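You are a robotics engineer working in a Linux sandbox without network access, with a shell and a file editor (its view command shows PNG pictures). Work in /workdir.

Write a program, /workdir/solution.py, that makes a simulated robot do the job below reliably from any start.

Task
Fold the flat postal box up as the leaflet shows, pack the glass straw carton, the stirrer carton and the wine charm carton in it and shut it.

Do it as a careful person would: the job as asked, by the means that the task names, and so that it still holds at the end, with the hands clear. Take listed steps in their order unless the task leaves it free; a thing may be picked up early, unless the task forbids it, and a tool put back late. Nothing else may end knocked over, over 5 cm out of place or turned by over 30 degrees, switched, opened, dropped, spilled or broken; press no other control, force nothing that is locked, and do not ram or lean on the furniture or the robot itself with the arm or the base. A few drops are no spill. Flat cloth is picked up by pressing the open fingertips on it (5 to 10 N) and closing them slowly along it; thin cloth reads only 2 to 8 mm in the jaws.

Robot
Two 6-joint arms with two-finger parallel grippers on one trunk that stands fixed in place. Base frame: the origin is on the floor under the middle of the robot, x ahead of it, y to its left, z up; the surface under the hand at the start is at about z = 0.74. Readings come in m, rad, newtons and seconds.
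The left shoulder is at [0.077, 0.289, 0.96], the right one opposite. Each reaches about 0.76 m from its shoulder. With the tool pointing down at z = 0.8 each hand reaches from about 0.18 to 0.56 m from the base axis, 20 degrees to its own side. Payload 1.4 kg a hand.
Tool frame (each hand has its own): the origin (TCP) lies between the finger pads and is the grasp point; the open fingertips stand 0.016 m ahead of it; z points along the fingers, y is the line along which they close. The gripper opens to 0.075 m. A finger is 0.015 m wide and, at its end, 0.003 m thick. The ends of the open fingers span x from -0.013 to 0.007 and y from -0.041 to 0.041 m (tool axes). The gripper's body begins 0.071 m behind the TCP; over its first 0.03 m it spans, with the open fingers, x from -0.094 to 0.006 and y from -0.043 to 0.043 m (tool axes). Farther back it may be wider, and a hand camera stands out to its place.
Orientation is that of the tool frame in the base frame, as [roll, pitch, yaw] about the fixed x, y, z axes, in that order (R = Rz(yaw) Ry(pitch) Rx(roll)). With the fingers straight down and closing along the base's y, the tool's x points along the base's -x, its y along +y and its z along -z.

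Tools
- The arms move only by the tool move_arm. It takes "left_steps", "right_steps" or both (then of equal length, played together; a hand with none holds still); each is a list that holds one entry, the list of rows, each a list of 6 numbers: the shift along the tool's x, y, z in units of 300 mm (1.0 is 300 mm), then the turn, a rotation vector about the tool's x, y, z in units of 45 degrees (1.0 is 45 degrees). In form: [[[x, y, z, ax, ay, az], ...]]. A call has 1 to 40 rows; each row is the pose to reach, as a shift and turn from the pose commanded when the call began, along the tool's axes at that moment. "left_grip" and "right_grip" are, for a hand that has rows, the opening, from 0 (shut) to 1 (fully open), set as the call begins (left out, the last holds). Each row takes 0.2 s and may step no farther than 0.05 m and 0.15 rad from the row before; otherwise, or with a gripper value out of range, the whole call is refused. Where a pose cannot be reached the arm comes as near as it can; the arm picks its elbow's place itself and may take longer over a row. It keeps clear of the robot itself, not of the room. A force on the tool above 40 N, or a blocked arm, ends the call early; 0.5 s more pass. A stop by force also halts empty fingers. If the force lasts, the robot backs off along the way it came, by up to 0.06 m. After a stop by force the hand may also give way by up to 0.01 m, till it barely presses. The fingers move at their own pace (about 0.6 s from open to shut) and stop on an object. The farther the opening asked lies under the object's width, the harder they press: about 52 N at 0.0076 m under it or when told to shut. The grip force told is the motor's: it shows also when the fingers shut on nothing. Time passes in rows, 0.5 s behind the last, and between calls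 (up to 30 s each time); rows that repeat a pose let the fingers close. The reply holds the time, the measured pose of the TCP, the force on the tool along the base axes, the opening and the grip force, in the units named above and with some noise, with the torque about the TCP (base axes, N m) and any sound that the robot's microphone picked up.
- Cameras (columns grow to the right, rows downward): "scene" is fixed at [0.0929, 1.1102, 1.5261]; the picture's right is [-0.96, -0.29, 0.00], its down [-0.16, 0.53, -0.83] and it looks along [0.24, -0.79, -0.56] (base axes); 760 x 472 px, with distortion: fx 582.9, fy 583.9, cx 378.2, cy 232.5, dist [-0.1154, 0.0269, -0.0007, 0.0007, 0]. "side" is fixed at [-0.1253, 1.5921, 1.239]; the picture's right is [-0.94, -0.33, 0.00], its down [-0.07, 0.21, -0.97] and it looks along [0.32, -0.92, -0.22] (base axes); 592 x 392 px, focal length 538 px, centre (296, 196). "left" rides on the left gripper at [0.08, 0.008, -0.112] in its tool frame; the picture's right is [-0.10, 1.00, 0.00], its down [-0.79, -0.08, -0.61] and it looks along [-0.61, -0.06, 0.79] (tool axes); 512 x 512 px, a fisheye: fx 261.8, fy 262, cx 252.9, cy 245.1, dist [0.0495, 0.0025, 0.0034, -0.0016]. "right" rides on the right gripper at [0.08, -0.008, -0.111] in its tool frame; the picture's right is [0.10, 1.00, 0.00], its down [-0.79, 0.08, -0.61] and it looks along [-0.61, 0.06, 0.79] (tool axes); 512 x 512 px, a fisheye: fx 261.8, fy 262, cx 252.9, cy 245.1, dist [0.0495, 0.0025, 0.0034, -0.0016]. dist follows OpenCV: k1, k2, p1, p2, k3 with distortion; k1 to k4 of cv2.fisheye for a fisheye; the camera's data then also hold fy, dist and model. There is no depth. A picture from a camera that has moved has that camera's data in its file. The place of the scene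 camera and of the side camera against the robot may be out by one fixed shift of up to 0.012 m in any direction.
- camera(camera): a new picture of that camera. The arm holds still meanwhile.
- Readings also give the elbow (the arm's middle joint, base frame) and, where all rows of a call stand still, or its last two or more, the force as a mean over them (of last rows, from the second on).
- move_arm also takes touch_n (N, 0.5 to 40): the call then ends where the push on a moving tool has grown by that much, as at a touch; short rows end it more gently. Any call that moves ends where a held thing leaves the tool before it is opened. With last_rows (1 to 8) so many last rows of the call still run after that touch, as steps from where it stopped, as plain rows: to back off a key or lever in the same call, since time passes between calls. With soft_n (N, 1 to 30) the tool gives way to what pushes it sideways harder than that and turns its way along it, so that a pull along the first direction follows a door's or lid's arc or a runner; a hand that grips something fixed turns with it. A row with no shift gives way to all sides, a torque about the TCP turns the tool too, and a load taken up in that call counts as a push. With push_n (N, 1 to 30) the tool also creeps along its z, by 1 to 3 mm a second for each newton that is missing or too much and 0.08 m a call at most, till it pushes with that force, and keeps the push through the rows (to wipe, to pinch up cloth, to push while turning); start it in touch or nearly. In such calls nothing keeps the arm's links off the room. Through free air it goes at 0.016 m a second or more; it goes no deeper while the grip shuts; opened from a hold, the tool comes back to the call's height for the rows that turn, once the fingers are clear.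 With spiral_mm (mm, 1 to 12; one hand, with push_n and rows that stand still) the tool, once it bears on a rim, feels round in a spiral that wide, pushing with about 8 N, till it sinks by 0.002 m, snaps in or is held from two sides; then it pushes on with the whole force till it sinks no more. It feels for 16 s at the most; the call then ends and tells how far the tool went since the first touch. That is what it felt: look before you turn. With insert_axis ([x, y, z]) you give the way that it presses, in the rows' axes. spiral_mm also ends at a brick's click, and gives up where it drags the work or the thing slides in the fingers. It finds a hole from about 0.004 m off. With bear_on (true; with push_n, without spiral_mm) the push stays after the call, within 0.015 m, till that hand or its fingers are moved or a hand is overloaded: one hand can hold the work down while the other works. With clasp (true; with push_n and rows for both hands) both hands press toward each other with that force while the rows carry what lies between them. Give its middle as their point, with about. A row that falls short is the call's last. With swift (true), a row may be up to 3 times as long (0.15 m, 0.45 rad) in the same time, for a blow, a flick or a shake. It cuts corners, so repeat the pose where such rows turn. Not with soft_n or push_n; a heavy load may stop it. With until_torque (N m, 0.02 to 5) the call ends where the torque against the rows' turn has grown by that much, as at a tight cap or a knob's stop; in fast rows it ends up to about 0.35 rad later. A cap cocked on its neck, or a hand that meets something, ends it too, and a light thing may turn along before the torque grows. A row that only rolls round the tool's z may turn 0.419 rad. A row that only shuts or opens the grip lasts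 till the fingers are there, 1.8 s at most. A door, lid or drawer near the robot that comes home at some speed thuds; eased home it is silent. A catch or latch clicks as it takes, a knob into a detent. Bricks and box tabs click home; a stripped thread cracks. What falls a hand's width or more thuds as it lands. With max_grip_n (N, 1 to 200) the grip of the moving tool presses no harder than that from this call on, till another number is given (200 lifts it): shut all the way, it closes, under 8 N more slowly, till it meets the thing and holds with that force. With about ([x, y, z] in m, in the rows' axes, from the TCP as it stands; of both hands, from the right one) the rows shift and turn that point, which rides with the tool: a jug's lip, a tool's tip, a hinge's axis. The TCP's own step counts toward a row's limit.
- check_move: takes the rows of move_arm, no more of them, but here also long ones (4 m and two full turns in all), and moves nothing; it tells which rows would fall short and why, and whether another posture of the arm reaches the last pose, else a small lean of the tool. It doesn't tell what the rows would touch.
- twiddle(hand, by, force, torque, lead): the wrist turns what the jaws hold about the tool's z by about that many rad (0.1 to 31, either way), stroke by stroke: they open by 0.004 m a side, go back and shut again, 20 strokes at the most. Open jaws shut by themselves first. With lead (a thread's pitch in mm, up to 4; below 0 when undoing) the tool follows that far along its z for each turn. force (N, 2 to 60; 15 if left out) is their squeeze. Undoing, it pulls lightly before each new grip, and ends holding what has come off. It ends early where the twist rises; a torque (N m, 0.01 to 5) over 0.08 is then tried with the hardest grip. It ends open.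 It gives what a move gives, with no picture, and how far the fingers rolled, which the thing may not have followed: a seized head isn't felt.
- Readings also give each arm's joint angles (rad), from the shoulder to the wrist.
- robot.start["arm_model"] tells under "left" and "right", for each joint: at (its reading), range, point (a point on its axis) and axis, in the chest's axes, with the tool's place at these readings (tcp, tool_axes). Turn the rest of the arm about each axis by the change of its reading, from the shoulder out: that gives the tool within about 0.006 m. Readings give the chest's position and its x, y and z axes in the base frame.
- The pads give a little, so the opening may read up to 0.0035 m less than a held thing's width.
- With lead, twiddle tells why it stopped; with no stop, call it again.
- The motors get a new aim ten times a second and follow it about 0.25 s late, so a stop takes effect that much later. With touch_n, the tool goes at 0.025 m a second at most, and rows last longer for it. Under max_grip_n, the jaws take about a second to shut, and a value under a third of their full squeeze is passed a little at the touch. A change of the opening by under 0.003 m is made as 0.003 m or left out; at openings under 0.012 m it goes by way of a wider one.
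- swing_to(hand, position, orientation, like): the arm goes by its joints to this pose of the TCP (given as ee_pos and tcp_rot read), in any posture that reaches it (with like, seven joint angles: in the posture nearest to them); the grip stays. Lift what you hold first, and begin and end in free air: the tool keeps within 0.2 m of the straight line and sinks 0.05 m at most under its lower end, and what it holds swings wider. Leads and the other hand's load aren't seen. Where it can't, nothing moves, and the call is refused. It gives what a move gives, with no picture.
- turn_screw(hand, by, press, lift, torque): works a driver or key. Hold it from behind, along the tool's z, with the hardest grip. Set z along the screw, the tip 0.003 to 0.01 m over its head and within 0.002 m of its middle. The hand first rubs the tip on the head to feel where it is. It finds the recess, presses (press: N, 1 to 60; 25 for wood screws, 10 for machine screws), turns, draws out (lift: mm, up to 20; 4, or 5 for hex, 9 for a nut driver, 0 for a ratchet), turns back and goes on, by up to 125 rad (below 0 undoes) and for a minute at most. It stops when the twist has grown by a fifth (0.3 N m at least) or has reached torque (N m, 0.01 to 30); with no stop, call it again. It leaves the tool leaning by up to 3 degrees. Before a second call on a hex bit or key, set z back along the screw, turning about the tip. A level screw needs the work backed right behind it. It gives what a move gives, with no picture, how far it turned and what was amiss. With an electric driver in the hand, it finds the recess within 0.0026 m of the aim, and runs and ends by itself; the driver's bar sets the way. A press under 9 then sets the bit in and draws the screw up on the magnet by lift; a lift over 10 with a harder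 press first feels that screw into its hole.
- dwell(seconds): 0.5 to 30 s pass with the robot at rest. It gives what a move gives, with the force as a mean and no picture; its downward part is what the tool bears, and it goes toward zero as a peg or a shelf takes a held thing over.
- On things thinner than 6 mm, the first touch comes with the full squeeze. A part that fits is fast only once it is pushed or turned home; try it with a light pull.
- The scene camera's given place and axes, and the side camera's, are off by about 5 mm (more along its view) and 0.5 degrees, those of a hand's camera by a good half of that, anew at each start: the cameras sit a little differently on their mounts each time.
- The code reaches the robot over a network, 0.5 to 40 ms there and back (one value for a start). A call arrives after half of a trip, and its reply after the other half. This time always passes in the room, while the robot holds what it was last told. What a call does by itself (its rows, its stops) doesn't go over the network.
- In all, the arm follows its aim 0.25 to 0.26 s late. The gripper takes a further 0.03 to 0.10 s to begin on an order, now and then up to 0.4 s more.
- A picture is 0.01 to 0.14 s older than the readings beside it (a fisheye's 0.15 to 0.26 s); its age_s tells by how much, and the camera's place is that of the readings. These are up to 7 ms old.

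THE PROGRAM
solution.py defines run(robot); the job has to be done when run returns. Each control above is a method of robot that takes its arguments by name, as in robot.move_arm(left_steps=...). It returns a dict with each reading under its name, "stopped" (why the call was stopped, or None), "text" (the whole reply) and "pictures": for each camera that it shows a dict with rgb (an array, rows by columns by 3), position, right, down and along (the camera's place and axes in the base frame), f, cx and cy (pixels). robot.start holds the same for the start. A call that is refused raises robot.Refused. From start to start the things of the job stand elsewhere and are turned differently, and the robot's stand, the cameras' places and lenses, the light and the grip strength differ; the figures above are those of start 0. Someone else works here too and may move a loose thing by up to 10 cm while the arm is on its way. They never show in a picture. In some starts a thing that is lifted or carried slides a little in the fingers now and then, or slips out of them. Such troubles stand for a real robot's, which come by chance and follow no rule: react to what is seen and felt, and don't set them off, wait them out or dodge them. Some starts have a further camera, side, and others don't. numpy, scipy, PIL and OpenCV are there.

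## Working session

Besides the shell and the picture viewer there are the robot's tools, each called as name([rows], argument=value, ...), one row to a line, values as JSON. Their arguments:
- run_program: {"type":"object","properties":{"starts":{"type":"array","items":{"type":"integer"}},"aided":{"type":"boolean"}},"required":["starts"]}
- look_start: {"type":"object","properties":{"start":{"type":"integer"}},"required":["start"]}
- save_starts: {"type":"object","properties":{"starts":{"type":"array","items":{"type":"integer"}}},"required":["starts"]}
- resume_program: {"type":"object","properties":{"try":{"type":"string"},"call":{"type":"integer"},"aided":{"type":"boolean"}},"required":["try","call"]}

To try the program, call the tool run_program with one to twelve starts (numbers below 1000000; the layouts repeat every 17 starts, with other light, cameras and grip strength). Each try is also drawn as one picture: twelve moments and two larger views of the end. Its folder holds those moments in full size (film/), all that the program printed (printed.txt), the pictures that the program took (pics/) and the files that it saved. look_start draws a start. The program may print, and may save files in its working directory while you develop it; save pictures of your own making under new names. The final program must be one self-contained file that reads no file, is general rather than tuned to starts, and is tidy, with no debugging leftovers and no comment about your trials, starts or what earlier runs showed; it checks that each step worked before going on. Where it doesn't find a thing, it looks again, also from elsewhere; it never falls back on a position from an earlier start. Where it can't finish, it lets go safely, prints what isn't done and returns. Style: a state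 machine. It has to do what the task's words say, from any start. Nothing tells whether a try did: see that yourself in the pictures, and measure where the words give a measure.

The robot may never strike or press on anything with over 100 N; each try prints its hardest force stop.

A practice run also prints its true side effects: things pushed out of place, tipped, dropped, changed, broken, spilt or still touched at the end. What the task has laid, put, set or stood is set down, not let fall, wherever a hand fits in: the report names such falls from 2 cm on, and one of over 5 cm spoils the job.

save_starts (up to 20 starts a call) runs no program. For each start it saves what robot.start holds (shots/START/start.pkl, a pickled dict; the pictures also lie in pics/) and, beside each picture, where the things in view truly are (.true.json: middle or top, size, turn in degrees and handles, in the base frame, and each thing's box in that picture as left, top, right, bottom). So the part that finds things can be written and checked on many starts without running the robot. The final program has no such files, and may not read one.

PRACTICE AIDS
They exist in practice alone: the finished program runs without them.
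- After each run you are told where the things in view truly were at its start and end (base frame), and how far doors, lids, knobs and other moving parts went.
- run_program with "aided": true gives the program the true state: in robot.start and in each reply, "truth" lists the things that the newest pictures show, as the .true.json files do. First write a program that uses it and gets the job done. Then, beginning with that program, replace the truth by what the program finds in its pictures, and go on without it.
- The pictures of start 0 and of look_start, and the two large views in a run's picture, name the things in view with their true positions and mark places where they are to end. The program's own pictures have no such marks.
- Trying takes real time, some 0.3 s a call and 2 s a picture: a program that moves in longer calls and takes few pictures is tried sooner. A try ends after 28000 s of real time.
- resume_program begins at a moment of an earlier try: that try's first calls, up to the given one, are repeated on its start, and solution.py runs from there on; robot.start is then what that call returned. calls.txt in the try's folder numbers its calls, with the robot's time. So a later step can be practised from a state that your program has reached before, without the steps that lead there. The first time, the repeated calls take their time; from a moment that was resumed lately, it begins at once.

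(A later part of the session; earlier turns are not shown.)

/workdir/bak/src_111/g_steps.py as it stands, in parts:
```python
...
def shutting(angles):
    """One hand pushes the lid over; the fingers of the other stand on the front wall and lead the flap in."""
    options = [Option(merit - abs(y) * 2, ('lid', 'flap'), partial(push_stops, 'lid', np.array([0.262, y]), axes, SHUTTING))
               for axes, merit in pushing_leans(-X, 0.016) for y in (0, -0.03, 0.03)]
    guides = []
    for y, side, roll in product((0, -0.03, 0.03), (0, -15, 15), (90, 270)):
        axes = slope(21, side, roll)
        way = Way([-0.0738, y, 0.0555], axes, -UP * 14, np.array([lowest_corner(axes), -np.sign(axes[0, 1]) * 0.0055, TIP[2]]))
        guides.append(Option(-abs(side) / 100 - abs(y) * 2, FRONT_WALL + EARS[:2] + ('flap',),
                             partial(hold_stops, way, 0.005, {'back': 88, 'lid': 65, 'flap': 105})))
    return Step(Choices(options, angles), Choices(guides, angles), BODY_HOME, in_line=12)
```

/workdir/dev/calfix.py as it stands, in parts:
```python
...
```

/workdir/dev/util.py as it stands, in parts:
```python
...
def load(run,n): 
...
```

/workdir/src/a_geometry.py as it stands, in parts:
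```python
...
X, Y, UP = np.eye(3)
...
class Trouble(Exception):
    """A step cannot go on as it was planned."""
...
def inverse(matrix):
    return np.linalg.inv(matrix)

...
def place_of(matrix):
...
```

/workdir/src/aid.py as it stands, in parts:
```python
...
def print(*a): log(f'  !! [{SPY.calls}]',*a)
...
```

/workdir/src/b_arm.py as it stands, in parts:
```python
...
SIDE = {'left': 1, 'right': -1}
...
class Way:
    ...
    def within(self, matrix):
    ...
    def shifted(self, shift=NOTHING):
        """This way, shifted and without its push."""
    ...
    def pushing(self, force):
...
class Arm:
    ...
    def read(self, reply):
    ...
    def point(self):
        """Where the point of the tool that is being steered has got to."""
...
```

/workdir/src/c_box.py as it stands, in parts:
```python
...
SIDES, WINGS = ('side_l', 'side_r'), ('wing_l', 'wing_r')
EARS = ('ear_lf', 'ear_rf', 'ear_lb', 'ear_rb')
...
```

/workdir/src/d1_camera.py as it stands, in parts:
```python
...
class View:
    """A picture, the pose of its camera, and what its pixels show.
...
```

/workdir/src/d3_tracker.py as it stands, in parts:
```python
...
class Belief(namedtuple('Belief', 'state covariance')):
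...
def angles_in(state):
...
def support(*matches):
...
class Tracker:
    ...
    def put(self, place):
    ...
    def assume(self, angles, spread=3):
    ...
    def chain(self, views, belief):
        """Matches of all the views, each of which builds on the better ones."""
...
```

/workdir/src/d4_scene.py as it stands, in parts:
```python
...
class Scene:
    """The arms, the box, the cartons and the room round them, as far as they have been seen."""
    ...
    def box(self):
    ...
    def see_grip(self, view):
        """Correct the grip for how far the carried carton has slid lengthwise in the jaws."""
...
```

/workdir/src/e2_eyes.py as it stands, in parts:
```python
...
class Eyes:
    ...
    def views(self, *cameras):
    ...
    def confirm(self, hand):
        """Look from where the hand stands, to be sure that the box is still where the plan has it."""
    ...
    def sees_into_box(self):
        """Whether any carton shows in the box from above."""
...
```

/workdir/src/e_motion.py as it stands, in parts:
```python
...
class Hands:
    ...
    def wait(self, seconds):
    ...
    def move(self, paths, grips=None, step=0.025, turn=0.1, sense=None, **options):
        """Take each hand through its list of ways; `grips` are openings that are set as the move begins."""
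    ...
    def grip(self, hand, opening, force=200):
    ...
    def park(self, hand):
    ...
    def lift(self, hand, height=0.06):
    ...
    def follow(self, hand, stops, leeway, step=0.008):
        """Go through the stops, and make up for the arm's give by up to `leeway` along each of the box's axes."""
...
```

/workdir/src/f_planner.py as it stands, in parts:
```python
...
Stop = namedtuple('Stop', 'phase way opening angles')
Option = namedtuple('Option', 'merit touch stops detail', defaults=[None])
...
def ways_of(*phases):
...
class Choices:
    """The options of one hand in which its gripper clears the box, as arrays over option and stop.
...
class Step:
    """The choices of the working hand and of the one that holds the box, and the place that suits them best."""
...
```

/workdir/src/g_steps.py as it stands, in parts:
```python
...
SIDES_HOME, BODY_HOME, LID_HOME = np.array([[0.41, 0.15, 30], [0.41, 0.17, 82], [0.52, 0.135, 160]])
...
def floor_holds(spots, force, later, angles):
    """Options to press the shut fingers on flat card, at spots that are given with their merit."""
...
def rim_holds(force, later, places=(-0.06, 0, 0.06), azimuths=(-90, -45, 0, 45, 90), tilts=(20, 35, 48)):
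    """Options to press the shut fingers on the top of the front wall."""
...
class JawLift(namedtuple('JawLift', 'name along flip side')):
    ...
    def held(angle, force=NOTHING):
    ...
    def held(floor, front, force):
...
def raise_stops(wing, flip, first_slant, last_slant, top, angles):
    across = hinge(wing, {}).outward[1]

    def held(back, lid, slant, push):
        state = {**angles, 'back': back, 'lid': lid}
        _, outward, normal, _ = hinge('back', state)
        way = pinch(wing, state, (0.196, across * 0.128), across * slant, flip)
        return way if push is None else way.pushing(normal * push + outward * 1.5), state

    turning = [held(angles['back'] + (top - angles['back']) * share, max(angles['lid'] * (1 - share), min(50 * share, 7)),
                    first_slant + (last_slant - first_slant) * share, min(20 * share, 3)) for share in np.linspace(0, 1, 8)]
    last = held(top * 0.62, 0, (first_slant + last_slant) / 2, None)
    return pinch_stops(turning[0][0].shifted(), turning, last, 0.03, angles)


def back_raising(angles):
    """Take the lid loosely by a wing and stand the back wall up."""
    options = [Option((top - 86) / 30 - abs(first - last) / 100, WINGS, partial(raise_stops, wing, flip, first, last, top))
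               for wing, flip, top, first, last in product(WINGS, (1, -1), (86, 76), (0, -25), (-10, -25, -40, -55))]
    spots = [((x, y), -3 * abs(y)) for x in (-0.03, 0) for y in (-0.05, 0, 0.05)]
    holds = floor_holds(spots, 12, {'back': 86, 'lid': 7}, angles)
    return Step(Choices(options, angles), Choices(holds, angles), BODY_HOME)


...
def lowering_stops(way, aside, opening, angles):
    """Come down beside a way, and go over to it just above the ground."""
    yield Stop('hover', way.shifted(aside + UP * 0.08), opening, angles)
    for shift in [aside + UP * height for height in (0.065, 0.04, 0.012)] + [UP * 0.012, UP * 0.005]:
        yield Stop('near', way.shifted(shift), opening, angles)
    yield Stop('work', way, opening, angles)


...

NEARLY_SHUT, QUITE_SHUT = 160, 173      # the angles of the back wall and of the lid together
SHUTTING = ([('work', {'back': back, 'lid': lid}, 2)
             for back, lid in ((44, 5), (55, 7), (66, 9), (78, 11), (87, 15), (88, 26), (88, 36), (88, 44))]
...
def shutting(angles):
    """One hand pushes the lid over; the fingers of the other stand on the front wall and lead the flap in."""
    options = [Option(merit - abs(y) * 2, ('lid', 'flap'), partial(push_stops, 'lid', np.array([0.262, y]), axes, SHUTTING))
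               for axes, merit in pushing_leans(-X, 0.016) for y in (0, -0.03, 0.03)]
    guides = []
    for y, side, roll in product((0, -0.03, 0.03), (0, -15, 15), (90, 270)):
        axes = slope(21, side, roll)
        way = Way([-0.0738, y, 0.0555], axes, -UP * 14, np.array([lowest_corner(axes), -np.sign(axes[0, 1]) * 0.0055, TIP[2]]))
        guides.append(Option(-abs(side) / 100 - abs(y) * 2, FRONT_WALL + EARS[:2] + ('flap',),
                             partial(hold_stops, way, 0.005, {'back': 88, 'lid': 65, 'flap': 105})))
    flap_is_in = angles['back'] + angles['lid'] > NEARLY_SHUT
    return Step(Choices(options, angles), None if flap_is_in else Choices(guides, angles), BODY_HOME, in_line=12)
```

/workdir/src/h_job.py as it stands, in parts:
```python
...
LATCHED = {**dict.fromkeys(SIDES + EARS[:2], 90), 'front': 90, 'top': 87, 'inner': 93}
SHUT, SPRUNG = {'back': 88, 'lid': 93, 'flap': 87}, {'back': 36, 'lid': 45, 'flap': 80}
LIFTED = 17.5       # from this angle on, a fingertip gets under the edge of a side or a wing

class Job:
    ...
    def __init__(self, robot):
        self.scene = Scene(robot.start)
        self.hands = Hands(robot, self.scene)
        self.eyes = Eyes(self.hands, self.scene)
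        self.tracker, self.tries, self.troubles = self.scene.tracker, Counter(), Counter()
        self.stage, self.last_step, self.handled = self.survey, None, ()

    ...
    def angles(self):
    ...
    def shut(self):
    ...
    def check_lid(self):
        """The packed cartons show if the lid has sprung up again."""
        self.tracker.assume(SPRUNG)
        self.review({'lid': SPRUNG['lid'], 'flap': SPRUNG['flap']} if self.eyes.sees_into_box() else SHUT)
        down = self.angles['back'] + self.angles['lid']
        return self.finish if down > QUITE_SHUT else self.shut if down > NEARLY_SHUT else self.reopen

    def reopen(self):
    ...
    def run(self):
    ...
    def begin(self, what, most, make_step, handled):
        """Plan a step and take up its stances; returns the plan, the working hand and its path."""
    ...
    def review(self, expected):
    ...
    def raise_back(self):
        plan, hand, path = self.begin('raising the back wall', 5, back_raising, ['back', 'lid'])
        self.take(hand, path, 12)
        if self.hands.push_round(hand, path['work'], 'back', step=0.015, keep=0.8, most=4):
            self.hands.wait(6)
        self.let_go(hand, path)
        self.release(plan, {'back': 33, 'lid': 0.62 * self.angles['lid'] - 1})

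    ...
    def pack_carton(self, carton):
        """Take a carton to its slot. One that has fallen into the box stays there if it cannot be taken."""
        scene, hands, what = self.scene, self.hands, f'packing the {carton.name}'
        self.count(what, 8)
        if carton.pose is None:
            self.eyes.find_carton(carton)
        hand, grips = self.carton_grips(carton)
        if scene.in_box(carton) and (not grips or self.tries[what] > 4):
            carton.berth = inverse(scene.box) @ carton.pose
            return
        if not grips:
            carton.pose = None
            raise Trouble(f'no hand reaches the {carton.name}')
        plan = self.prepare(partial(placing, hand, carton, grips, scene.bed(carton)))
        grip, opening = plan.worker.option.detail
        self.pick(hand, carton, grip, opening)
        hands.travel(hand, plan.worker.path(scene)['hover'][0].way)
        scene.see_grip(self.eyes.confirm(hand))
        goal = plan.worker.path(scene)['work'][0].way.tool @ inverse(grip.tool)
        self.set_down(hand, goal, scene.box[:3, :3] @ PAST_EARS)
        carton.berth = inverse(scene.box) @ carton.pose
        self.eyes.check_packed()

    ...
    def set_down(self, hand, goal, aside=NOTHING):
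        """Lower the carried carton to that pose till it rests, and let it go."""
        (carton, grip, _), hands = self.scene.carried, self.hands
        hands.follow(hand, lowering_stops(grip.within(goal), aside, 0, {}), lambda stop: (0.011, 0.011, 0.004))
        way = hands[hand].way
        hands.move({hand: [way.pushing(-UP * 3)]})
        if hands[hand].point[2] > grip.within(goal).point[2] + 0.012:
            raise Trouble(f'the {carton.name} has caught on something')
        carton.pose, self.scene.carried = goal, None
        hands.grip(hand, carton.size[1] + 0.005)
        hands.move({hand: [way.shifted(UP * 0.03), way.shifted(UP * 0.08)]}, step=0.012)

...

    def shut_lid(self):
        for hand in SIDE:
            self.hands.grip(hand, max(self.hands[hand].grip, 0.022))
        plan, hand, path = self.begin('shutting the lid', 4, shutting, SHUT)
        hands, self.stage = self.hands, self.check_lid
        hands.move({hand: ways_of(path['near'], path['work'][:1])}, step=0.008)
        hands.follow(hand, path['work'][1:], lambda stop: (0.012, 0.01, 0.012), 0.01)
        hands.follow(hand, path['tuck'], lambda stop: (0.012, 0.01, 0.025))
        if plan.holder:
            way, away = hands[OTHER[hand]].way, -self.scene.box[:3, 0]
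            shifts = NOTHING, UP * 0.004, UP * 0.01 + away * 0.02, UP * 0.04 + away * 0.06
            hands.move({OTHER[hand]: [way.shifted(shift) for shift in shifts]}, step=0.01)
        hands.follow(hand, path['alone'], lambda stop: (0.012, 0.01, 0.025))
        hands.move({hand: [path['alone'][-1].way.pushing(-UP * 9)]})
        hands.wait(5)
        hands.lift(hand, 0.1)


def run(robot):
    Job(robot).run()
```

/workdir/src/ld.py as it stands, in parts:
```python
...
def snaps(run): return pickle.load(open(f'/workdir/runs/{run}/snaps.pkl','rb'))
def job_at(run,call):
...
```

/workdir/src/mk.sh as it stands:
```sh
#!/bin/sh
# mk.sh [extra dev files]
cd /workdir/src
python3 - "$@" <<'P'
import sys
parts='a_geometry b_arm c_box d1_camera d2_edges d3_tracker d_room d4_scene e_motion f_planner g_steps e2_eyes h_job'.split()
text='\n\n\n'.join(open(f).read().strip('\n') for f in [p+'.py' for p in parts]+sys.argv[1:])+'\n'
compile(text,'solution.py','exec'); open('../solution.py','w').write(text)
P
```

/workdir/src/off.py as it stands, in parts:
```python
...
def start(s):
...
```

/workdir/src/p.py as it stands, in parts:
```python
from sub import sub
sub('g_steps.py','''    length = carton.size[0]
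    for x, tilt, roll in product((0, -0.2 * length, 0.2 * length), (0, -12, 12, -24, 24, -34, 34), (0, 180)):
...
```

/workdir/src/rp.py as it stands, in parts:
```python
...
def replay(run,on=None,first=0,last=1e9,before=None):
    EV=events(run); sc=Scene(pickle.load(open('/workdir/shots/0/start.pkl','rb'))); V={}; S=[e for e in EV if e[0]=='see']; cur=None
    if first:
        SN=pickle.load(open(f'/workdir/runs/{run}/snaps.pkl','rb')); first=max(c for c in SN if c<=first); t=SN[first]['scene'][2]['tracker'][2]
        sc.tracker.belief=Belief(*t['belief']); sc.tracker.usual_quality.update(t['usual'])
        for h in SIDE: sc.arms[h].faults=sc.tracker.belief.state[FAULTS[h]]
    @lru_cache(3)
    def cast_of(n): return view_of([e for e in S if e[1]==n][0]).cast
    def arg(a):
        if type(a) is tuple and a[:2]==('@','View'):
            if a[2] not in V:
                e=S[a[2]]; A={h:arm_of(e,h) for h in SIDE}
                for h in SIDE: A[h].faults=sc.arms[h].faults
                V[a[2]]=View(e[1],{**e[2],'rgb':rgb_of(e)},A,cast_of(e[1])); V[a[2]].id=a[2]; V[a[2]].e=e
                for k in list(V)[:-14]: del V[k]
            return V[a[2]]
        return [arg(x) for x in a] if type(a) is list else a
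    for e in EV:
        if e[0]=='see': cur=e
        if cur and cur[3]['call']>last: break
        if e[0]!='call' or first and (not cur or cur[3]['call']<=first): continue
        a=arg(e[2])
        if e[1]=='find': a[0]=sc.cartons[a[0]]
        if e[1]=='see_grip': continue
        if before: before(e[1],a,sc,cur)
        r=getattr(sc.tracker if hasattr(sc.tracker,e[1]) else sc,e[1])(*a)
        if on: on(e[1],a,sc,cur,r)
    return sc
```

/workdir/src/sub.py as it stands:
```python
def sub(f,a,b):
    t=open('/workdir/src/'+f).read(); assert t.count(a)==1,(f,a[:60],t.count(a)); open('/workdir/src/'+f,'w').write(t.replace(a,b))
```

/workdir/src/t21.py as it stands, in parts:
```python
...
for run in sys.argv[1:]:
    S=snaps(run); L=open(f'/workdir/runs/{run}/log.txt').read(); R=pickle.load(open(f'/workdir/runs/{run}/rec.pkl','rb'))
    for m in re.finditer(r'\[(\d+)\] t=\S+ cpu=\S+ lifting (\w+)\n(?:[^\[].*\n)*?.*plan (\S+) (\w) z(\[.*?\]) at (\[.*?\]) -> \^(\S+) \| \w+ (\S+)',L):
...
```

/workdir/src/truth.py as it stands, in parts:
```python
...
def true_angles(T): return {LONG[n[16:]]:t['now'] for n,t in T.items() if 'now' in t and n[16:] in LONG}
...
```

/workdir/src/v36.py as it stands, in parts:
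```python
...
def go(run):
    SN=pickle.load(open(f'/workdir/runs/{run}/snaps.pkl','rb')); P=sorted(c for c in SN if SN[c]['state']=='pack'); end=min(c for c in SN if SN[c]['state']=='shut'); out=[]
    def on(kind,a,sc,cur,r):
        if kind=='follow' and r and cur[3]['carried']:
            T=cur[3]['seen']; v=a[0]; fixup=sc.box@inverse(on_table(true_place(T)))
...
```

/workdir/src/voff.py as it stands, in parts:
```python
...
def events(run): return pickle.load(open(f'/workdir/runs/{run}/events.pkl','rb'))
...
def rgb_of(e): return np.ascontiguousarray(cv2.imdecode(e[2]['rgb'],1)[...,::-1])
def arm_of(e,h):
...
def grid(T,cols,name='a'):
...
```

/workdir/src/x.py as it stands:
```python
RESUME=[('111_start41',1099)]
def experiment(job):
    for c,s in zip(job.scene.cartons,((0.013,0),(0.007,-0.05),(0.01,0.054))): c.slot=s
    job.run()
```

```bash
cd /workdir/src; cat d2_edges.py; cat voff.py; cat > v37.py <<'E'
exec(open('/workdir/src/voff.py').read())
EV=events(sys.argv[1]); S=[e for e in EV if e[0]=='see' and e[3]['call']>int(sys.argv[2])]
print([(e[1],e[3]['call']) for e in S])
grid([cv2.resize(rgb_of(e)[...,::-1],(420,420)) for e in S[-6:]],3)
E
python3 v37.py 112_start41 1140
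```

```text
# ======================================================================== the box's edges in a picture

CUT, FOLD, SLOT = range(3)
Pieces = namedtuple('Pieces', 'panel parent sort middle half')


def _pieces():
    """Short straight pieces of the blank's cut edges, creases and slots; each runs clockwise round its panel."""
    def on_crease(name, ends):
        return np.abs((ends - PANELS[name].crease) @ cross(UP, PANELS[name].axis)).max() < 0.0002

    lines = [('floor', SLOT, np.array([[-0.0699, 0.057 * side - 0.013, 0], [-0.0699, 0.057 * side + 0.013, 0]]))
             for side in (1, -1)]
    for name, panel in PANELS.items():
        corners = np.c_[panel.outline, np.zeros(len(panel.outline))]
        if cv2.contourArea(np.float32(panel.outline), True) > 0:
            corners = corners[::-1]
        for ends in np.stack([corners, np.roll(corners, -1, 0)], 1):
            if not any(on_crease(child, ends) for child in HINGES if PANELS[child].parent == name):
                lines.append((name, FOLD if panel.parent and on_crease(name, ends) else CUT, ends))
    rows = []
    for name, sort, (a, b) in lines:
        count = int(norm(b - a) / 0.015 + 0.6)
        rows += [(NUMBER[name], NUMBER[PANELS[name].parent or name], sort,
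                  a + (b - a) * (k + 0.5) / count + UP * CARD / 2, (b - a) / count / 2) for k in range(count)]
    return Pieces(*map(np.array, zip(*rows)))


def _blank():
    """For each millimetre of the flat blank, the number of its panel."""
    numbers = np.full((700, 700), -1, np.int16)
    for number, panel in enumerate(PANELS.values()):
        cv2.fillPoly(numbers, [np.int32((panel.outline[:, ::-1] * 1000 + 350) * 8)], number, shift=3)
    return numbers


PIECES, BLANK = _pieces(), _blank()


def cast(eye, rays, poses):
    """How far rays (states, n, 3) go till they meet a panel (states, panels, 4, 4), and which one that is."""
    axes = poses[..., :3, :3]
    eyes, rays = (eye - poses[..., None, :3, 3]) @ axes, rays[:, None] @ axes
    reach = (CARD / 2 - eyes[..., 2]) / (rays[..., 2] + 1e-12)
    cells = np.clip((eyes[..., :2] + rays[..., :2] * reach[..., None]) * 1000 + 350.5, 0, len(BLANK) - 1).astype(int)
    reach[(BLANK[cells[..., 0], cells[..., 1]] != np.arange(len(PANELS))[:, None]) | (reach < 0)] = np.inf
    return reach.min(1), reach.argmin(1)


DAYLIGHT = np.array([0.77, 0.19, 1])
RIM_BAND, SLIT, CREASE, CONTRAST, PLAIN = range(5)

# For each look of an edge, how much the cues speak for it (as log odds). The columns: the change of shade as it is
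# expected, and either way; the changes of redness and of depth of colour; darkness; ripple; and a constant.
EVIDENCE = np.array([[0.0, 0.0, 1.13, 0.0, 0.8, 1.09, -1.84],
                     [0.0, 0.0, 0.0, 0.0, 1.6, 0.0, -1.01],
                     [0.0, 0.0, 0.0, 0.0, 1.2, 0.0, -0.87],
                     [1.67, 0.0, 0.0, 0.29, 0.0, 0.0, -2.09],
                     [0.0, 1.63, 0.79, 0.0, 0.0, -0.64, -1.45]])


def shade_of(normals):
    return np.log(0.37 + 0.63 * np.maximum(normals @ DAYLIGHT, 0))


def tolerant(odds, sigma=0):
    """Log odds that allow for a piece being hidden by something unforeseen, or lying some pixels aside."""
    ratios = np.exp(np.minimum(odds, 3.5))
    return np.log(0.15 + 0.85 * (ndimage.gaussian_filter1d(ratios, sigma) if sigma else ratios))


class Edges:
    """The pieces that a view would show of the box in some states (states, panels, 4, 4), and how they would look."""

    def __init__(self, view, poses, chosen=slice(None)):
        panel, parent, sort, middle, half = (column[chosen] for column in PIECES)
        own = poses[:, panel]
        middle, half = apply(own, middle[:, None])[..., 0, :], (own[..., :3, :3] @ half[..., None])[..., 0]
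        normal, other = own[..., :3, 2], poses[:, parent][..., :3, 2]
        outward, back, distance = unit(cross(normal, half)), unit(view.eye - middle), norm(view.eye - middle)
        across = unit(cross(back, half))
        across *= np.sign(dot(across, outward))[..., None]

        def beside(offset):
            """The normal of the face that is seen there, its distance from the piece's panel, and if it is wood."""
            rays = unit(middle + across * offset - view.eye)
            reach, met = cast(view.eye, rays, poses)
            normals, wood = np.take_along_axis(poses[..., :3, 2], met[..., None], 1), reach > 9
            normals = np.where(wood[..., None], UP, normals * -np.sign(dot(normals, rays))[..., None])
            return normals, np.abs(dot(view.eye + rays * np.minimum(reach, 9)[..., None] - middle, normal)), wood

        (near, near_gap, near_wood), (far, far_gap, far_wood) = beside(-0.0028), beside(0.0028)
        flush = (dot(near, far) > 0.985) & (np.maximum(near_gap, far_gap) < 0.002)
        contrast, wood = shade_of(far) - shade_of(near), far_wood * 1 - near_wood
        band = (sort == CUT) & (dot(outward, back) > 0.1) & ~flush
        face_on = band & (dot(outward, back) > 0.5)
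        look = np.select([face_on, np.abs(contrast) > 0.3, (sort == FOLD) & (wood == 0), flush, band],
                         [RIM_BAND, CONTRAST, CREASE, SLIT, RIM_BAND], PLAIN)
        width = np.select([look == CREASE, band, sort == SLOT], [0.005, CARD * dot(outward, back), 0.004], 0.0015)

        # The line that shows lies on one of the card's faces; a cut face is dark, and joins the darker side.
        hollow = np.where(np.minimum(dot(normal, back), dot(other, back)) > 0, 1, -1)
        corner = (normal + other) * (hollow / np.maximum(1 + dot(normal, other), 0.8))[..., None]
        face = np.sign(dot(normal, back)) * np.where(band, -np.sign(contrast) * (look == CONTRAST), 1)
        point = middle + np.where((sort == FOLD)[:, None], corner, normal * face[..., None]) * CARD / 2

        seen = (cast(view.eye, unit(point - view.eye), poses)[0] > norm(point - view.eye) - 0.002)
        seen &= flush | (sort != SLOT)
        self.view, (self.state, number) = view, np.nonzero(seen)
        self.piece, self.point, self.look = np.arange(len(PIECES.panel))[chosen][number], point[seen], look[seen]
        self.contrast, self.wood = np.clip(contrast[seen] / 0.4, -1, 1), wood[seen]
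        self.pixel = view.project(self.point)
        self.along = view.project(self.point + half[seen]) - self.pixel
        sideways = view.project(self.point + across[seen] * 0.001) - self.pixel
        self.normal = unit(self.along[:, ::-1] * [1, -1] + 1e-9)
        self.normal *= np.sign(dot(self.normal, sideways))[:, None]
        self.weight = np.minimum(norm(self.along) / 4.5, 1) * (view.slopes_at(self.pixel)[:, -1] > 0.99)
        self.sigma = (width * view.focus[0] / distance)[seen] * 0.45

    def cues(self, offsets):
        """The cues (pieces, offsets, cues) with the pieces shifted sideways by some pixels, and where they hold."""
        pixels = self.pixel[:, None] + self.normal[:, None] * offsets[:, None]
        values = self.view.slopes_at(pixels + np.multiply.outer([-0.8, -0.4, 0, 0.4, 0.8], self.along[:, None]))
        x, y = np.float32(self.normal.T[..., None])
        ripple = np.abs(values[..., 0] * y - values[..., 1] * x).mean(0)
        values = values.mean(0)
        shade, red, depth = (values[..., k] * x + values[..., k + 1] * y for k in (0, 2, 4))
        shares = [np.interp(self.sigma, SCALES, row)[:, None] for row in np.eye(3)]
        dark = sum(share * (values[..., k] * x * x + 2 * values[..., k + 1] * x * y + values[..., k + 2] * y * y)
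                   for k, share in zip((6, 9, 12), shares))
        contrast, wood = self.contrast[:, None], self.wood[:, None] * (1 - np.abs(self.contrast[:, None]))
        dark /= np.where(self.look == CREASE, 0.008, 0.03)[:, None]
        cues = [np.arcsinh(shade / 0.03) * contrast, np.arcsinh(np.abs(shade) / 0.015), np.arcsinh(red / 0.006) * wood,
                np.arcsinh(depth / 0.025) * -contrast, np.arcsinh(dark), np.arcsinh(ripple / 0.015), 1 + 0 * shade]
        return np.stack(cues, -1), values[..., 15] > 0.99

    def odds(self, offsets):
        """The log odds (pieces, offsets) that a piece lies so many pixels aside; 0 where the picture does not tell."""
        cues, valid = self.cues(offsets)
        return (cues @ EVIDENCE[self.look][..., None])[..., 0] * valid

    def score(self):
        """The log odds that each piece lies where it is expected, give or take a pixel."""
        return tolerant(self.odds(np.array([-1, 0, 1])).max(1) - 0.3) * self.weight

    def levers(self):
        """How many pixels each piece moves sideways for a twist (shift, turn about the base's origin)."""
        slopes = dot(self.view.project(self.point + np.eye(3)[:, None] * 1e-4) - self.pixel, self.normal).T / 1e-4
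        return np.hstack([slopes, cross(self.point, slopes)])
import pickle,sys,time,glob
for _f in 'a_geometry b_arm c_box d_room d1_camera d2_edges d3_tracker d4_scene truth'.split(): exec(open(f'/workdir/src/{_f}.py').read())
exec(open('/workdir/dev/calfix.py').read())
np.set_printoptions(precision=3,suppress=True,linewidth=200)
def events(run): return pickle.load(open(f'/workdir/runs/{run}/events.pkl','rb'))
def sees(run): return [e for e in events(run) if e[0]=='see']
def rgb_of(e): return np.ascontiguousarray(cv2.imdecode(e[2]['rgb'],1)[...,::-1])
def arm_of(e,h):
    a=object.__new__(Arm); vars(a).update(e[3]['arms'][h]); return a
def true_cam(e):
    c=Camera(e[2]); a=arm_of(e,e[1]); c.pose=a.tool@nudge(a.faults[12:])@inverse(a.reading)@c.pose; return c
def truth_of(e):
    T=e[3]['seen']; return on_table(true_place(T)),{**{n:0 for n in HINGES},**true_angles(T)}
def grid(T,cols,name='a'):
    T=list(T)
    while len(T)%cols: T.append(T[0]*0)
    cv2.imwrite(f'/workdir/v/{name}.png',np.vstack([np.hstack(T[i:i+cols]) for i in range(0,len(T),cols)]))
def wire(im,cam,box,angles,k=2,col=(255,255,0),zs=(CARD/2,)):
    for p,M in zip(PANELS.values(),box@panel_poses(angles)):
        for a,b in zip(p.outline,np.roll(p.outline,-1,0)):
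            L=np.linspace(a,b,int(norm(b-a)/0.006)+2)
            for z in zs:
                for u in cam.project(apply(M,np.c_[L,np.full(len(L),z)])): cv2.circle(im,tuple(np.int32((u*k+(k-1)/2)*16)),12,col,-1,cv2.LINE_AA,4)
    return im
def big(e,k=2): return cv2.resize(cv2.imdecode(e[2]['rgb'],1),None,fx=k,fy=k,interpolation=cv2.INTER_CUBIC)
def view_of(e): return View(e[1],{**e[2],'rgb':rgb_of(e)},{h:arm_of(e,h) for h in SIDE})
def tinted(v):
    im=np.uint8(np.clip(np.exp(v.shade)[...,None].repeat(3,2)-4,0,255))[...,::-1].copy(); im[~v.open]=im[~v.open]//2+np.uint8([0,0,110]); m=v.open&~v.brown; im[m]=im[m]//2+np.uint8([120,0,0]); return im

def shot(n):
    st=pickle.load(open(f'/workdir/shots/{n}/start.pkl','rb')); T={}
    import json
    for f in glob.glob(f'/workdir/shots/{n}/pics/*.true.json'):
        j=json.load(open(f)); T.update({t['name']:t for t in (j if isinstance(j,list) else j['things'])})
    return st,T
def drawn(v,edges,odds,k=2):
    im=cv2.resize(np.uint8(np.clip(np.exp(v.shade)[...,None].repeat(3,2)-4,0,255))[...,::-1],None,fx=k,fy=k,interpolation=cv2.INTER_CUBIC)
    for p,o in zip(edges.pixel,odds):
        if o: cv2.circle(im,tuple(np.int32((p*k+(k-1)/2)*16)),26,(0,255,0) if o>0.7 else (0,255,255) if o>-0.3 else (0,0,255),-1,cv2.LINE_AA,4)
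    return im
[('left', 1142), ('left', 1145), ('right', 1148), ('left', 1151)]
```

View /workdir/v/a.png

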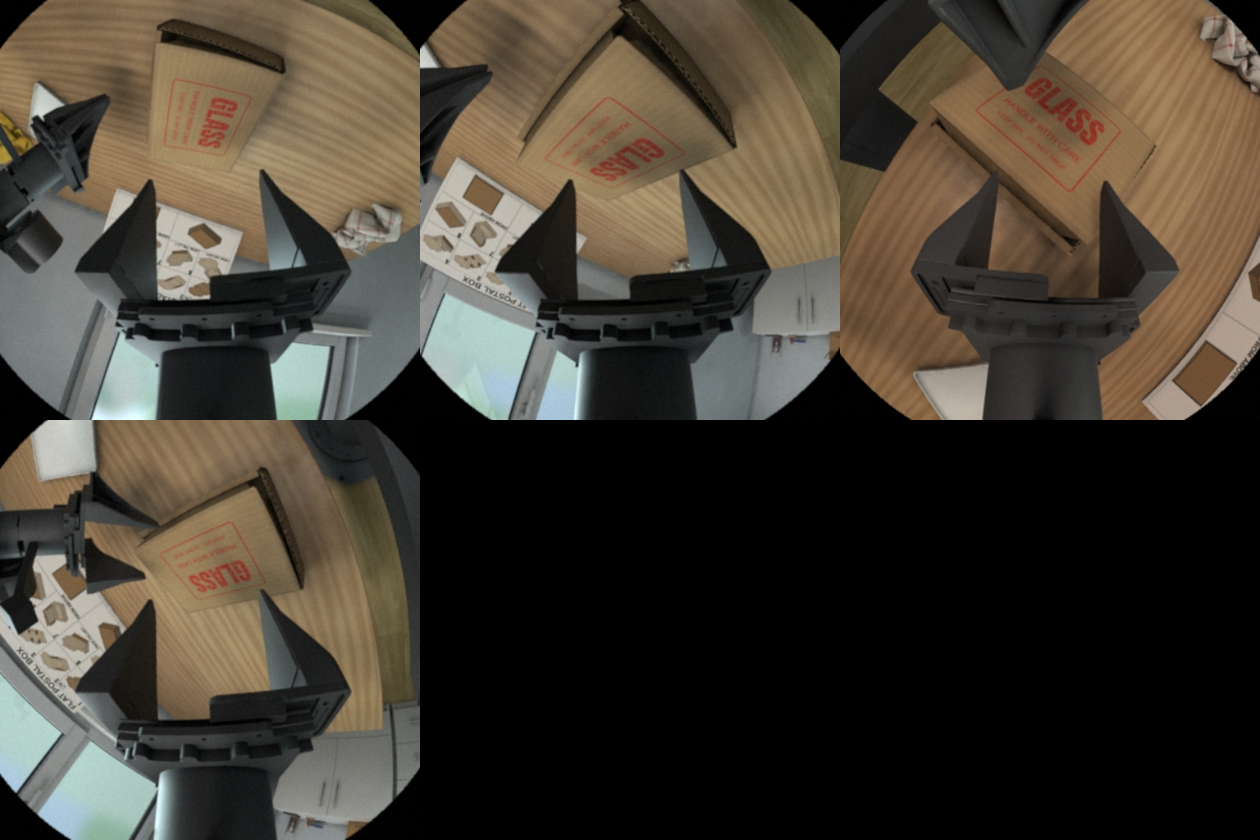

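```bash
cd /workdir/src; cat > v38.py <<'E'
exec(open('/workdir/src/voff.py').read())
# support of whole-box fits for several lid angles, in the views after the first shutting
def go(run):
    EV=events(run); SN=pickle.load(open(f'/workdir/runs/{run}/snaps.pkl','rb')); R=pickle.load(open(f'/workdir/runs/{run}/rec.pkl','rb'))
    c=min(c for c in SN if SN[c]['state'] in('shut',)) if run[:3]=='112' else max(c for c in SN if SN[c]['state']=='pack')
    t=SN[c]['scene'][2]['tracker'][2]; sc=Scene(pickle.load(open('/workdir/shots/0/start.pkl','rb'))); tr=sc.tracker; tr.belief=Belief(*t['belief'])
    k=[k for k in R if k['call']>c and k['name']=='dwell' and any(k['ways'][h]['force'][2]<-8 and k['ways'][h]['force'][2]>-10 for h in SIDE)][0]
    h=[h for h in SIDE if -10<k['ways'][h]['force'][2]<-8][0]; ez=(k['points'][h]-k['ways'][h]['point'])[2]
    S=[e for e in EV if e[0]=='see']; casts={n:SN[c]['casts'].get(n) for n in('left','right','scene')}
    S=[e for e in S if e[3]['call']>k['call']][:4]; V=[]
    for e in S:
        A={h:arm_of(e,h) for h in SIDE}; V.append(View(e[1],{**e[2],'rgb':rgb_of(e)},A,casts[e[1]]))
    T=true_angles(S[-1][3]['seen']); out=[]
    tr.put(place_of(sc.box)); t0=time.time()
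    for back,lid,flap in HYP:
        tr.assume({'back':back,'lid':lid,'flap':flap},2 if back>60 else 5); M=tr.chain(V,tr.belief); a=angles_in(M[-1].belief.state)
        out.append(f"{a['back']:.0f}/{a['lid']:.0f}:{support(*M):.0f}")
    print(run,f"ez {ez*1e3:.1f} true {T['back']:.0f}/{T['lid']:.0f} n{len(V)}",*out,f'{time.time()-t0:.0f}s',flush=True)
HYP=[(88,93,87),(87,86,92),(86,80,94),(86,73,98),(36,45,80)]
for r in sys.argv[1:]:
  for d in sorted(glob.glob(f'/workdir/runs/{r}*')):
    try: go(d.split('/')[-1])
    except Exception as e: print(d,repr(e))
E
python3 v38.py 112 111 & python3 v38.py 109 110 > /tmp/o2; wait; cat /tmp/o2
```

```text
/workdir/runs/112_start41 ValueError('min() iterable argument is empty')
111_start21 ez -9.2 true 88/92 n2 88/92:581 88/92:581 90/86:499 91/82:423 36/45:232 1s
111_start23 ez -9.9 true 88/94 n3 91/92:631 90/87:629 90/83:660 91/78:549 38/47:191 1s
111_start25 ez -8.8 true 88/94 n2 88/94:428 88/93:430 90/83:266 89/74:313 36/45:70 1s
111_start26 ez -8.5 true 88/94 n2 88/93:584 89/93:532 89/82:519 90/76:438 36/45:167 1s
111_start27 ez -8.3 true 88/92 n2 89/92:600 88/89:549 89/83:552 90/76:389 39/51:109 1s
111_start28 ez -8.7 true 88/95 n2 88/93:569 89/86:519 90/85:495 90/81:456 36/45:135 1s
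111_start30 ez -8.9 true 88/94 n2 90/93:523 87/91:536 90/86:359 91/80:384 35/45:131 1s
111_start41 ez 5.6 true 37/44 n4 88/90:71 89/86:59 87/80:105 88/73:114 36/48:465 3s
109_start1 ez -9.0 true 88/93 n2 88/93:481 88/88:470 89/84:474 90/76:308 33/41:94 1s
109_start20 ez -9.4 true 88/93 n2 89/94:-146 88/86:-146 84/79:-177 85/73:-210 36/45:-266 1s
109_start22 ez -9.3 true 88/94 n2 89/93:550 90/86:493 91/85:418 91/80:431 40/48:42 1s
109_start29 ez -9.1 true 88/93 n2 88/94:427 88/88:374 88/84:372 90/75:303 36/45:93 1s
110_start19 ez -10.0 true 88/94 n2 89/94:407 88/86:373 88/85:365 90/79:279 36/45:-71 1s
110_start24 ez -9.0 true 88/94 n2 88/94:522 87/90:515 88/83:478 90/75:333 35/44:138 1s
/workdir/runs/110_start27 ValueError('max() iterable argument is empty')
/workdir/runs/110_start30 FileNotFoundError(2, 'No such file or directory')
110_start31 ez -9.0 true 88/94 n2 87/94:582 88/89:605 88/83:568 89/81:542 42/49:184 1s
110_start32 ez -9.5 true 88/93 n2 88/93:475 88/91:452 89/79:318 90/75:321 36/45:110 1s
110_start33 ez -9.7 true 88/92 n2 89/92:487 89/86:515 89/85:478 90/76:369 38/48:43 1s
110_start34 ez -10.0 true 88/93 n2 91/92:501 88/85:458 89/82:481 91/76:438 37/45:98 1s
```

```bash
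cd /workdir/src; cat > e1.py <<'E'
from sub import sub
sub('g_steps.py','''    flap_is_in = angles['back'] + angles['lid'] > NEARLY_SHUT
    return Step(Choices(options, angles), None if flap_is_in else Choices(guides, angles), BODY_HOME, in_line=12)''','''    return Step(Choices(options, angles), Choices(guides, angles), BODY_HOME, in_line=12)''')
sub('g_steps.py',"NEARLY_SHUT, QUITE_SHUT = 160, 173      # the angles of the back wall and of the lid together\n","")
sub('g_steps.py',"FRONT_WALL + EARS[:2] + ('flap',),","FRONT_WALL + EARS[:2] + ('lid', 'flap'),")
sub('g_steps.py','''    for shift in [aside + UP * height for height in (0.065, 0.04, 0.012)] + [UP * 0.012, UP * 0.005]:
        yield Stop('near', way.shifted(shift), opening, angles)
    yield Stop('work', way, opening, angles)
''','''    for height in (0.065, 0.04, 0.012):
        yield Stop('near', way.shifted(aside + UP * height), opening, angles)
    for height in (0.012, 0.008, 0.004, 0):
        yield Stop('work', way.shifted(UP * height), opening, angles)
''')
sub('h_job.py',"['work'][0].way.tool @ inverse(grip.tool)","['work'][-1].way.tool @ inverse(grip.tool)")
sub('h_job.py','''        (carton, grip, _), hands = self.scene.carried, self.hands
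        hands.follow(hand, lowering_stops(grip.within(goal), aside, 0, {}), lambda stop: (0.011, 0.011, 0.004))
        way = hands[hand].way
        hands.move({hand: [way.pushing(-UP * 3)]})
        if hands[hand].point[2] > grip.within(goal).point[2] + 0.012:
            raise Trouble(f'the {carton.name} has caught on something')
        carton.pose, self.scene.carried = goal, None
''','''        scene, hands, carton = self.scene, self.hands, self.scene.carried.carton
        for phase in ('near', 'work'):
            scene.see_grip(*self.eyes.views(hand))
            stops = [stop for stop in lowering_stops(scene.carried.grip.within(goal), aside, 0, {}) if stop.phase == phase]
            hands.follow(hand, stops, lambda stop: (0.011, 0.011, 0.004))
            if hands[hand].point[2] > stops[-1].way.point[2] + 0.012:
                raise Trouble(f'the {carton.name} has caught on something')
        way = hands[hand].way
        hands.move({hand: [way.pushing(-UP * 3)]})
        carton.pose, scene.carried = goal, None
''')
sub('h_job.py',"        scene.see_grip(self.eyes.confirm(hand))\n","        self.eyes.confirm(hand)\n")
sub('h_job.py','''        """The packed cartons show if the lid has sprung up again."""
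        self.tracker.assume(SPRUNG)
        self.review({'lid': SPRUNG['lid'], 'flap': SPRUNG['flap']} if self.eyes.sees_into_box() else SHUT)
        down = self.angles['back'] + self.angles['lid']
        return self.finish if down > QUITE_SHUT else self.shut if down > NEARLY_SHUT else self.reopen
''','''        """The lid is shut if it was felt to go all the way down and is seen to stay there."""
        self.tracker.assume(SPRUNG)
        if self.eyes.sees_into_box():
            self.review({name: SPRUNG[name] for name in ('lid', 'flap')})
            return self.reopen
        self.tracker.assume(AJAR)
        self.review(SHUT if self.lid_went_down else {})
        return self.finish if self.lid_went_down and self.angles['back'] + self.angles['lid'] > 173 else self.shut
''')
sub('h_job.py',"SHUT, SPRUNG = {'back': 88, 'lid': 93, 'flap': 87}, {'back': 36, 'lid': 45, 'flap': 80}\n",
"SPRUNG, AJAR, SHUT = (dict(zip(('back', 'lid', 'flap'), row)) for row in ((36, 45, 80), (86, 78, 94), (88, 93, 87)))\n")
sub('h_job.py',"self.stage, self.last_step, self.handled = self.survey, None, ()","self.stage, self.last_step, self.handled, self.lid_went_down = self.survey, None, (), False")
t=open('h_job.py').read(); a=t.index('    def shut_lid'); b=t.index('def run(robot)')
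t=t[:a]+'''    def shut_lid(self):
        """Push the lid down. If something stops it, prod the flap inward, so that the lid springs open again."""
        def lead(*shifts):
            hands.move({guide: [on_rim.shifted(self.scene.box[:3, :3] @ [x, 0, z]) for x, z in shifts]}, step=0.01)

        hands = self.hands
        for hand in SIDE:
            hands.grip(hand, max(hands[hand].grip, 0.022))
        plan, hand, path = self.begin('shutting the lid', 4, shutting, SHUT)
        self.stage, self.lid_went_down = self.check_lid, False
        guide, on_rim, last = plan.holder.hand, hands[plan.holder.hand].way, path['alone'][-1].way
        hands.move({hand: ways_of(path['near'], path['work'][:1])}, step=0.008)
        hands.follow(hand, path['work'][1:], lambda stop: (0.012, 0.01, 0.012), 0.01)
        hands.follow(hand, path['tuck'], lambda stop: (0.012, 0.01, 0.025))
        lead((0, 0), (0, 0.004), (-0.02, 0.01), (-0.06, 0.04))
        hands.follow(hand, path['alone'], lambda stop: (0.012, 0.01, 0.025))
        hands.move({hand: [last.pushing(-UP * 9)]})
        hands.wait(5)
        self.lid_went_down = hands[hand].point[2] < last.point[2] - 0.002
        hands.lift(hand, 0.1)
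        if not self.lid_went_down:
            self.tracker.assume(SPRUNG)
            hands.park(hand)
            lead((-0.02, 0.012), (0.02, 0.012), (0.035, 0.08), (-0.02, 0.09))


'''+t[b:]
open('h_job.py','w').write(t)
E
python3 e1.py; rm e1.py; ./mk.sh truth.py aid.py x.py
```

```text
(no output)
```

resume_program(try="111_start41", call=1099, aided=true)

```text
start 41: the program ran to its end; ended at 2060 s after 66 calls; force stops 0; side effects: none; picture: runs/113_start41/film.png
truly, at the start (base frame, m): flat postal box middle [0.462, 0.085, 0.741], turned -64.0 degrees; glass straw carton middle [0.49, -0.207, 0.753], turned 54.0 degrees; flat postal box inside top [0.463, 0.086, 0.743], turned -64.0 degrees; stirrer carton middle [0.548, -0.254, 0.753], turned 51.0 degrees; wine charm carton middle [0.605, -0.3, 0.754], turned 48.0 degrees; flat postal box inner wall middle [0.316, 0.014, 0.741], turned to -0.0 degrees (shut 90.0, open 0.0); flat postal box wall top middle [0.342, 0.027, 0.741], turned to -0.0 degrees (shut 90.0, open 0.0); flat postal box left front ear middle [0.314, 0.155, 0.741], turned to -0.0 degrees (shut 90.0, open 0.0); flat postal box front wall middle [0.369, 0.04, 0.741], turned to -0.0 degrees (shut 90.0, open 0.0); flat postal box left side middle [0.406, 0.2, 0.741], turned to 0.0 degrees (shut 90.0, open 0.0); flat postal box right front ear middle [0.425, -0.075, 0.741], turned to -0.0 degrees (shut 90.0, open 0.0); flat postal box right side middle [0.518, -0.03, 0.741], turned to 0.0 degrees (shut 90.0, open 0.0); flat postal box left back ear middle [0.498, 0.245, 0.741], turned to 0.0 degrees (shut 90.0, open 0.0); flat postal box back wall middle [0.555, 0.13, 0.741], turned to -0.0 degrees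 (shut 90.0, open 0.0); flat postal box right back ear middle [0.61, 0.014, 0.741], turned to 0.0 degrees (shut 90.0, open 0.0)
truly, at the end (base frame, m): flat postal box middle [0.381, 0.143, 0.741], turned -7.0 degrees; glass straw carton middle [0.38, 0.141, 0.752], turned 80.0 degrees; flat postal box inside top [0.382, 0.144, 0.743], turned -7.0 degrees; stirrer carton middle [0.428, 0.135, 0.752], turned 82.0 degrees; wine charm carton middle [0.325, 0.148, 0.753], turned 82.0 degrees; flat postal box lid flap middle [0.391, 0.215, 0.925], turned to 79.5 degrees (shut 90.0, open 0.0); flat postal box lid middle [0.395, 0.245, 0.852], turned to 48.2 degrees (shut 90.0, open 0.0); flat postal box left lid wing middle [0.3, 0.237, 0.853], turned to 100.7 degrees (shut 90.0, open 0.0); flat postal box right lid wing middle [0.485, 0.213, 0.853], turned to 98.3 degrees (shut 90.0, open 0.0); flat postal box back wall middle [0.393, 0.236, 0.761], turned to 48.5 degrees (shut 90.0, open 0.0); flat postal box left back ear middle [0.319, 0.225, 0.768], turned to 88.9 degrees (shut 90.0, open 0.0); flat postal box right back ear middle [0.462, 0.205, 0.768], turned to 91.6 degrees (shut 90.0, open 0.0); white order tray middle [0.55, -0.253, 0.746], turned 51.0 degrees; flat postal box left side middle [0.28, 0.156, 0.768], turned to 89.1 degrees (shut 90.0, open 0.0); flat postal box wall top middle [0.372, 0.07, 0.795], turned to 87.1 degrees (shut 90.0, open 0.0); flat postal box front wall middle [0.372, 0.066, 0.768], turned to 89.5 degrees (shut 90.0, open 0.0)
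truly, parts that move: flat postal box inner wall turns from 90 (shut) to 0 (open) degrees: -0 at the start, -0 to 92.2 on the way, 92.1 at the end; flat postal box wall top turns from 90 (shut) to 0 (open) degrees: -0 at the start, -0 to 87.1 on the way, 87.1 at the end; flat postal box left front ear turns from 90 (shut) to 0 (open) degrees: -0 at the start, -0 to 90.2 on the way, 89.6 at the end; flat postal box front wall turns from 90 (shut) to 0 (open) degrees: -0 at the start, -0 to 90 on the way, 89.5 at the end; flat postal box left side turns from 90 (shut) to 0 (open) degrees: 0 at the start, 0 to 89.1 on the way, 89.1 at the end; flat postal box right front ear turns from 90 (shut) to 0 (open) degrees: -0 at the start, -0 to -0 on the way, -0 at the end; flat postal box right side turns from 90 (shut) to 0 (open) degrees: 0 at the start, 0 to 90.7 on the way, 90.7 at the end; flat postal box left back ear turns from 90 (shut) to 0 (open) degrees: 0 at the start, 0 to 94.7 on the way, 88.9 at the end
```

```bash
cd /workdir/src; cat ../runs/113_start41/log.txt | cut -c1-220; python3 tr.py 113_start41 1136 1170 back,lid,flap | cut -c1-160
```

```text
resume ('111_start41', 1099)
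[1101] t=1968 cpu=1 shutting the lid
   [1142] sees into box True open
   plan 1.4 l z[-0.5 -0.3 -0.8] at [ 0.38  0.15 81.66] -> ^85 ^102 | back 37/91 lid 61/48 flap 85/80 | r1.3 l0.5 l0.6 l0.8 err 3 -2 -0.5
[1148] t=2038 cpu=2 raising the back wall
  !! [1148] In state reopen: the arms do not reach the box.
[1151] t=2041 cpu=3 raising the back wall
  !! [1151] In state reopen: the arms do not reach the box.
[1154] t=2044 cpu=4 raising the back wall
  !! [1154] In state reopen: the arms do not reach the box.
[1157] t=2047 cpu=5 raising the back wall
  !! [1157] In state reopen: the arms do not reach the box.
[1160] t=2050 cpu=6 raising the back wall
  !! [1160] In state reopen: the arms do not reach the box.
[1163] t=2052 cpu=7 raising the back wall
  !! [1163] In state reopen: raising the back wall did not work.
  !! [1165] Not done: the lid is not shut.
end [1165] t=2060 cpu=7 inner=92 top=87 ear_lf=90 front=90 side_l=89 ear_rf=90 side_r=91 ear_lb=89 back=48 ear_rb=92 wing_l=101 lid=48 flap=80 wing_r=98
1136 dw 91 85 95 box(-3.4,-1.0,0.9) | l [-41.6 30. 59.4] e[-2.7 2.6 4.1] F[ 0. 0. -9.] o0.0 | r [-132.8 0.8 95.5] e[-1.1 -0.5 -3.6] F[0. 0. 0.] o5.3 
1137 mo nan 48 80 box(-3.4,-0.5,1.1) | l [-41.6 30. 159.4] e[-2.4 1. 1.7] F[0. 0. 0.] o0.0 
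1138 mo nan 48 80 box(-3.4,-0.5,1.1) | l [239.3 46.8 290. ] e[-0.7 -0.4 1.1] F[0. 0. 0.] o0.0 
1139 mo nan 48 80 box(-3.4,-0.5,1.1) | r [-92.8 0.8 145.5] e[-0.4 0.4 -2.5] F[0. 0. 0.] o5.3 
1140 mo nan 48 80 box(-3.4,-0.5,1.1) | l [ 18.5 14.7 224.3] e[ 0.3 0.9 -0.6] F[0. 0. 0.] o74.5 
1141 dw nan 48 80 box(-3.4,-0.5,1.1) 
1143 mo nan 48 80 box(-3.4,-0.5,1.1) | l [ 88.9 15. 234.5] e[-0.3 1. -0.7] F[0. 0. 0.] o74.5 
1144 dw nan 48 80 box(-3.4,-0.5,1.1) 
1146 mo nan 48 80 box(1.6,3.6,0.6) | l [ 88. 15.3 234.8] e[ 0.1 -0. -0.7] F[0. 0. 0.] o74.5 
1147 dw nan 48 80 box(1.6,3.6,0.6) 
1149 mo nan 48 80 box(1.8,3.7,0.7) | r [-68.5 -9.6 155.3] e[-0.4 -0.5 0.7] F[0. 0. 0.] o74.5 
1150 dw nan 48 80 box(1.8,3.7,0.7) 
1152 mo nan 48 80 box(3.6,4.1,0.5) | r [-68.5 -9.4 155.3] e[ 0.2 -0.4 0.8] F[0. 0. 0.] o74.5 
1153 dw nan 48 80 box(3.6,4.1,0.5) 
1155 mo nan 48 80 box(3.6,4.0,0.5) 
1156 dw nan 48 80 box(3.6,4.0,0.5) 
1158 mo nan 48 80 box(3.6,3.9,0.6) 
1159 dw nan 48 80 box(3.6,3.9,0.6) 
1161 mo nan 48 80 box(3.4,3.8,0.6) | r [-68.5 -9.5 155.3] e[-0.7 0. -0.3] F[0. 0. 0.] o74.5 
1162 dw nan 48 80 box(3.4,3.8,0.6) 
1164 mo nan 48 80 box(3.4,3.4,0.6) | l [246.5 48.7 290. ] e[ 1. -2. 2.2] F[0. 0. 0.] o74.5 
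```

```bash
cd /workdir/src; cat > e1.py <<'E'
from sub import sub
sub('h_job.py',"self.review({name: SPRUNG[name] for name in ('lid', 'flap')})","self.review(SPRUNG)")
sub('h_job.py',"((36, 45, 80),","((44, 46, 80),")
sub('h_job.py',"{'back': 33, 'lid': 0.62 * self.angles['lid'] - 1})","{'back': max(self.angles['back'], 33), 'lid': path['leave'][0].angles['lid']})")
sub('g_steps.py',"last = held(top * 0.62, 0, (first_slant + last_slant) / 2, None)","last = held(top * 0.62, angles['lid'] * 0.62, (first_slant + last_slant) / 2, None)")
sub('g_steps.py','''    """Take the lid loosely by a wing and stand the back wall up."""
    options = [Option((top - 86) / 30 - abs(first - last) / 100, WINGS, partial(raise_stops, wing, flip, first, last, top))
               for wing, flip, top, first, last in product(WINGS, (1, -1), (86, 76), (0, -25), (-10, -25, -40, -55))]
    spots = [((x, y), -3 * abs(y)) for x in (-0.03, 0) for y in (-0.05, 0, 0.05)]
    holds = floor_holds(spots, 12, {'back': 86, 'lid': 7}, angles)
''','''    """Take the lid loosely by a wing and stand the back wall up. This also straightens a lid that has been shut."""
    flat, later = angles['lid'] < 20, {'back': 86, 'lid': 7}
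    slants = product((0, -25), (-10, -25, -40, -55)) if flat else product((-40, -55, -70), (-40, -55, -70))
    options = [Option((top - 86) / 30 - abs(first - last) / 100, WINGS, partial(raise_stops, wing, flip, first, last, top))
               for wing, flip, top, (first, last) in product(WINGS, (1, -1), (86, 76), slants)]
    spots = [((x, y), -3 * abs(y)) for x in (-0.03, 0) for y in (-0.05, 0, 0.05)]
    holds = floor_holds(spots, 12, later, angles) if flat else rim_holds(12, later)
''')
E
python3 e1.py; rm e1.py; cat > t29.py <<'E'
exec(open('/workdir/src/ld.py').read())
S=snaps('113_start41'); c=[c for c in S if S[c]['state']=='reopen'][0]
job=job_at('113_start41',c)
for b,l in((48,48),(37,44),(48,30)):
    job.tracker.assume({'back':b,'lid':l})
    for mk in (back_raising,shutting):
        st=mk(job.angles); p=st.plan(job.scene.box,job.scene.room); print(b,l,mk.__name__,len(st.work.options),len(st.hold.options),p and (round(p.score,2),p.worker.hand,p.worker.option.stops.args[:5] if mk is back_raising else ''))
E
python3 t29.py
```

```text
48 48 back_raising 16 346 (np.float64(1.69), 'left', ('wing_r', -1, -55, -55, 86))
48 48 shutting 228 18 (np.float64(1.4), 'left', '')
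37 44 back_raising 16 346 (np.float64(1.69), 'left', ('wing_r', -1, -55, -55, 86))
37 44 shutting 228 18 (np.float64(1.4), 'left', '')
48 30 back_raising 16 346 (np.float64(1.69), 'left', ('wing_r', -1, -55, -55, 86))
48 30 shutting 228 18 (np.float64(1.4), 'left', '')
```

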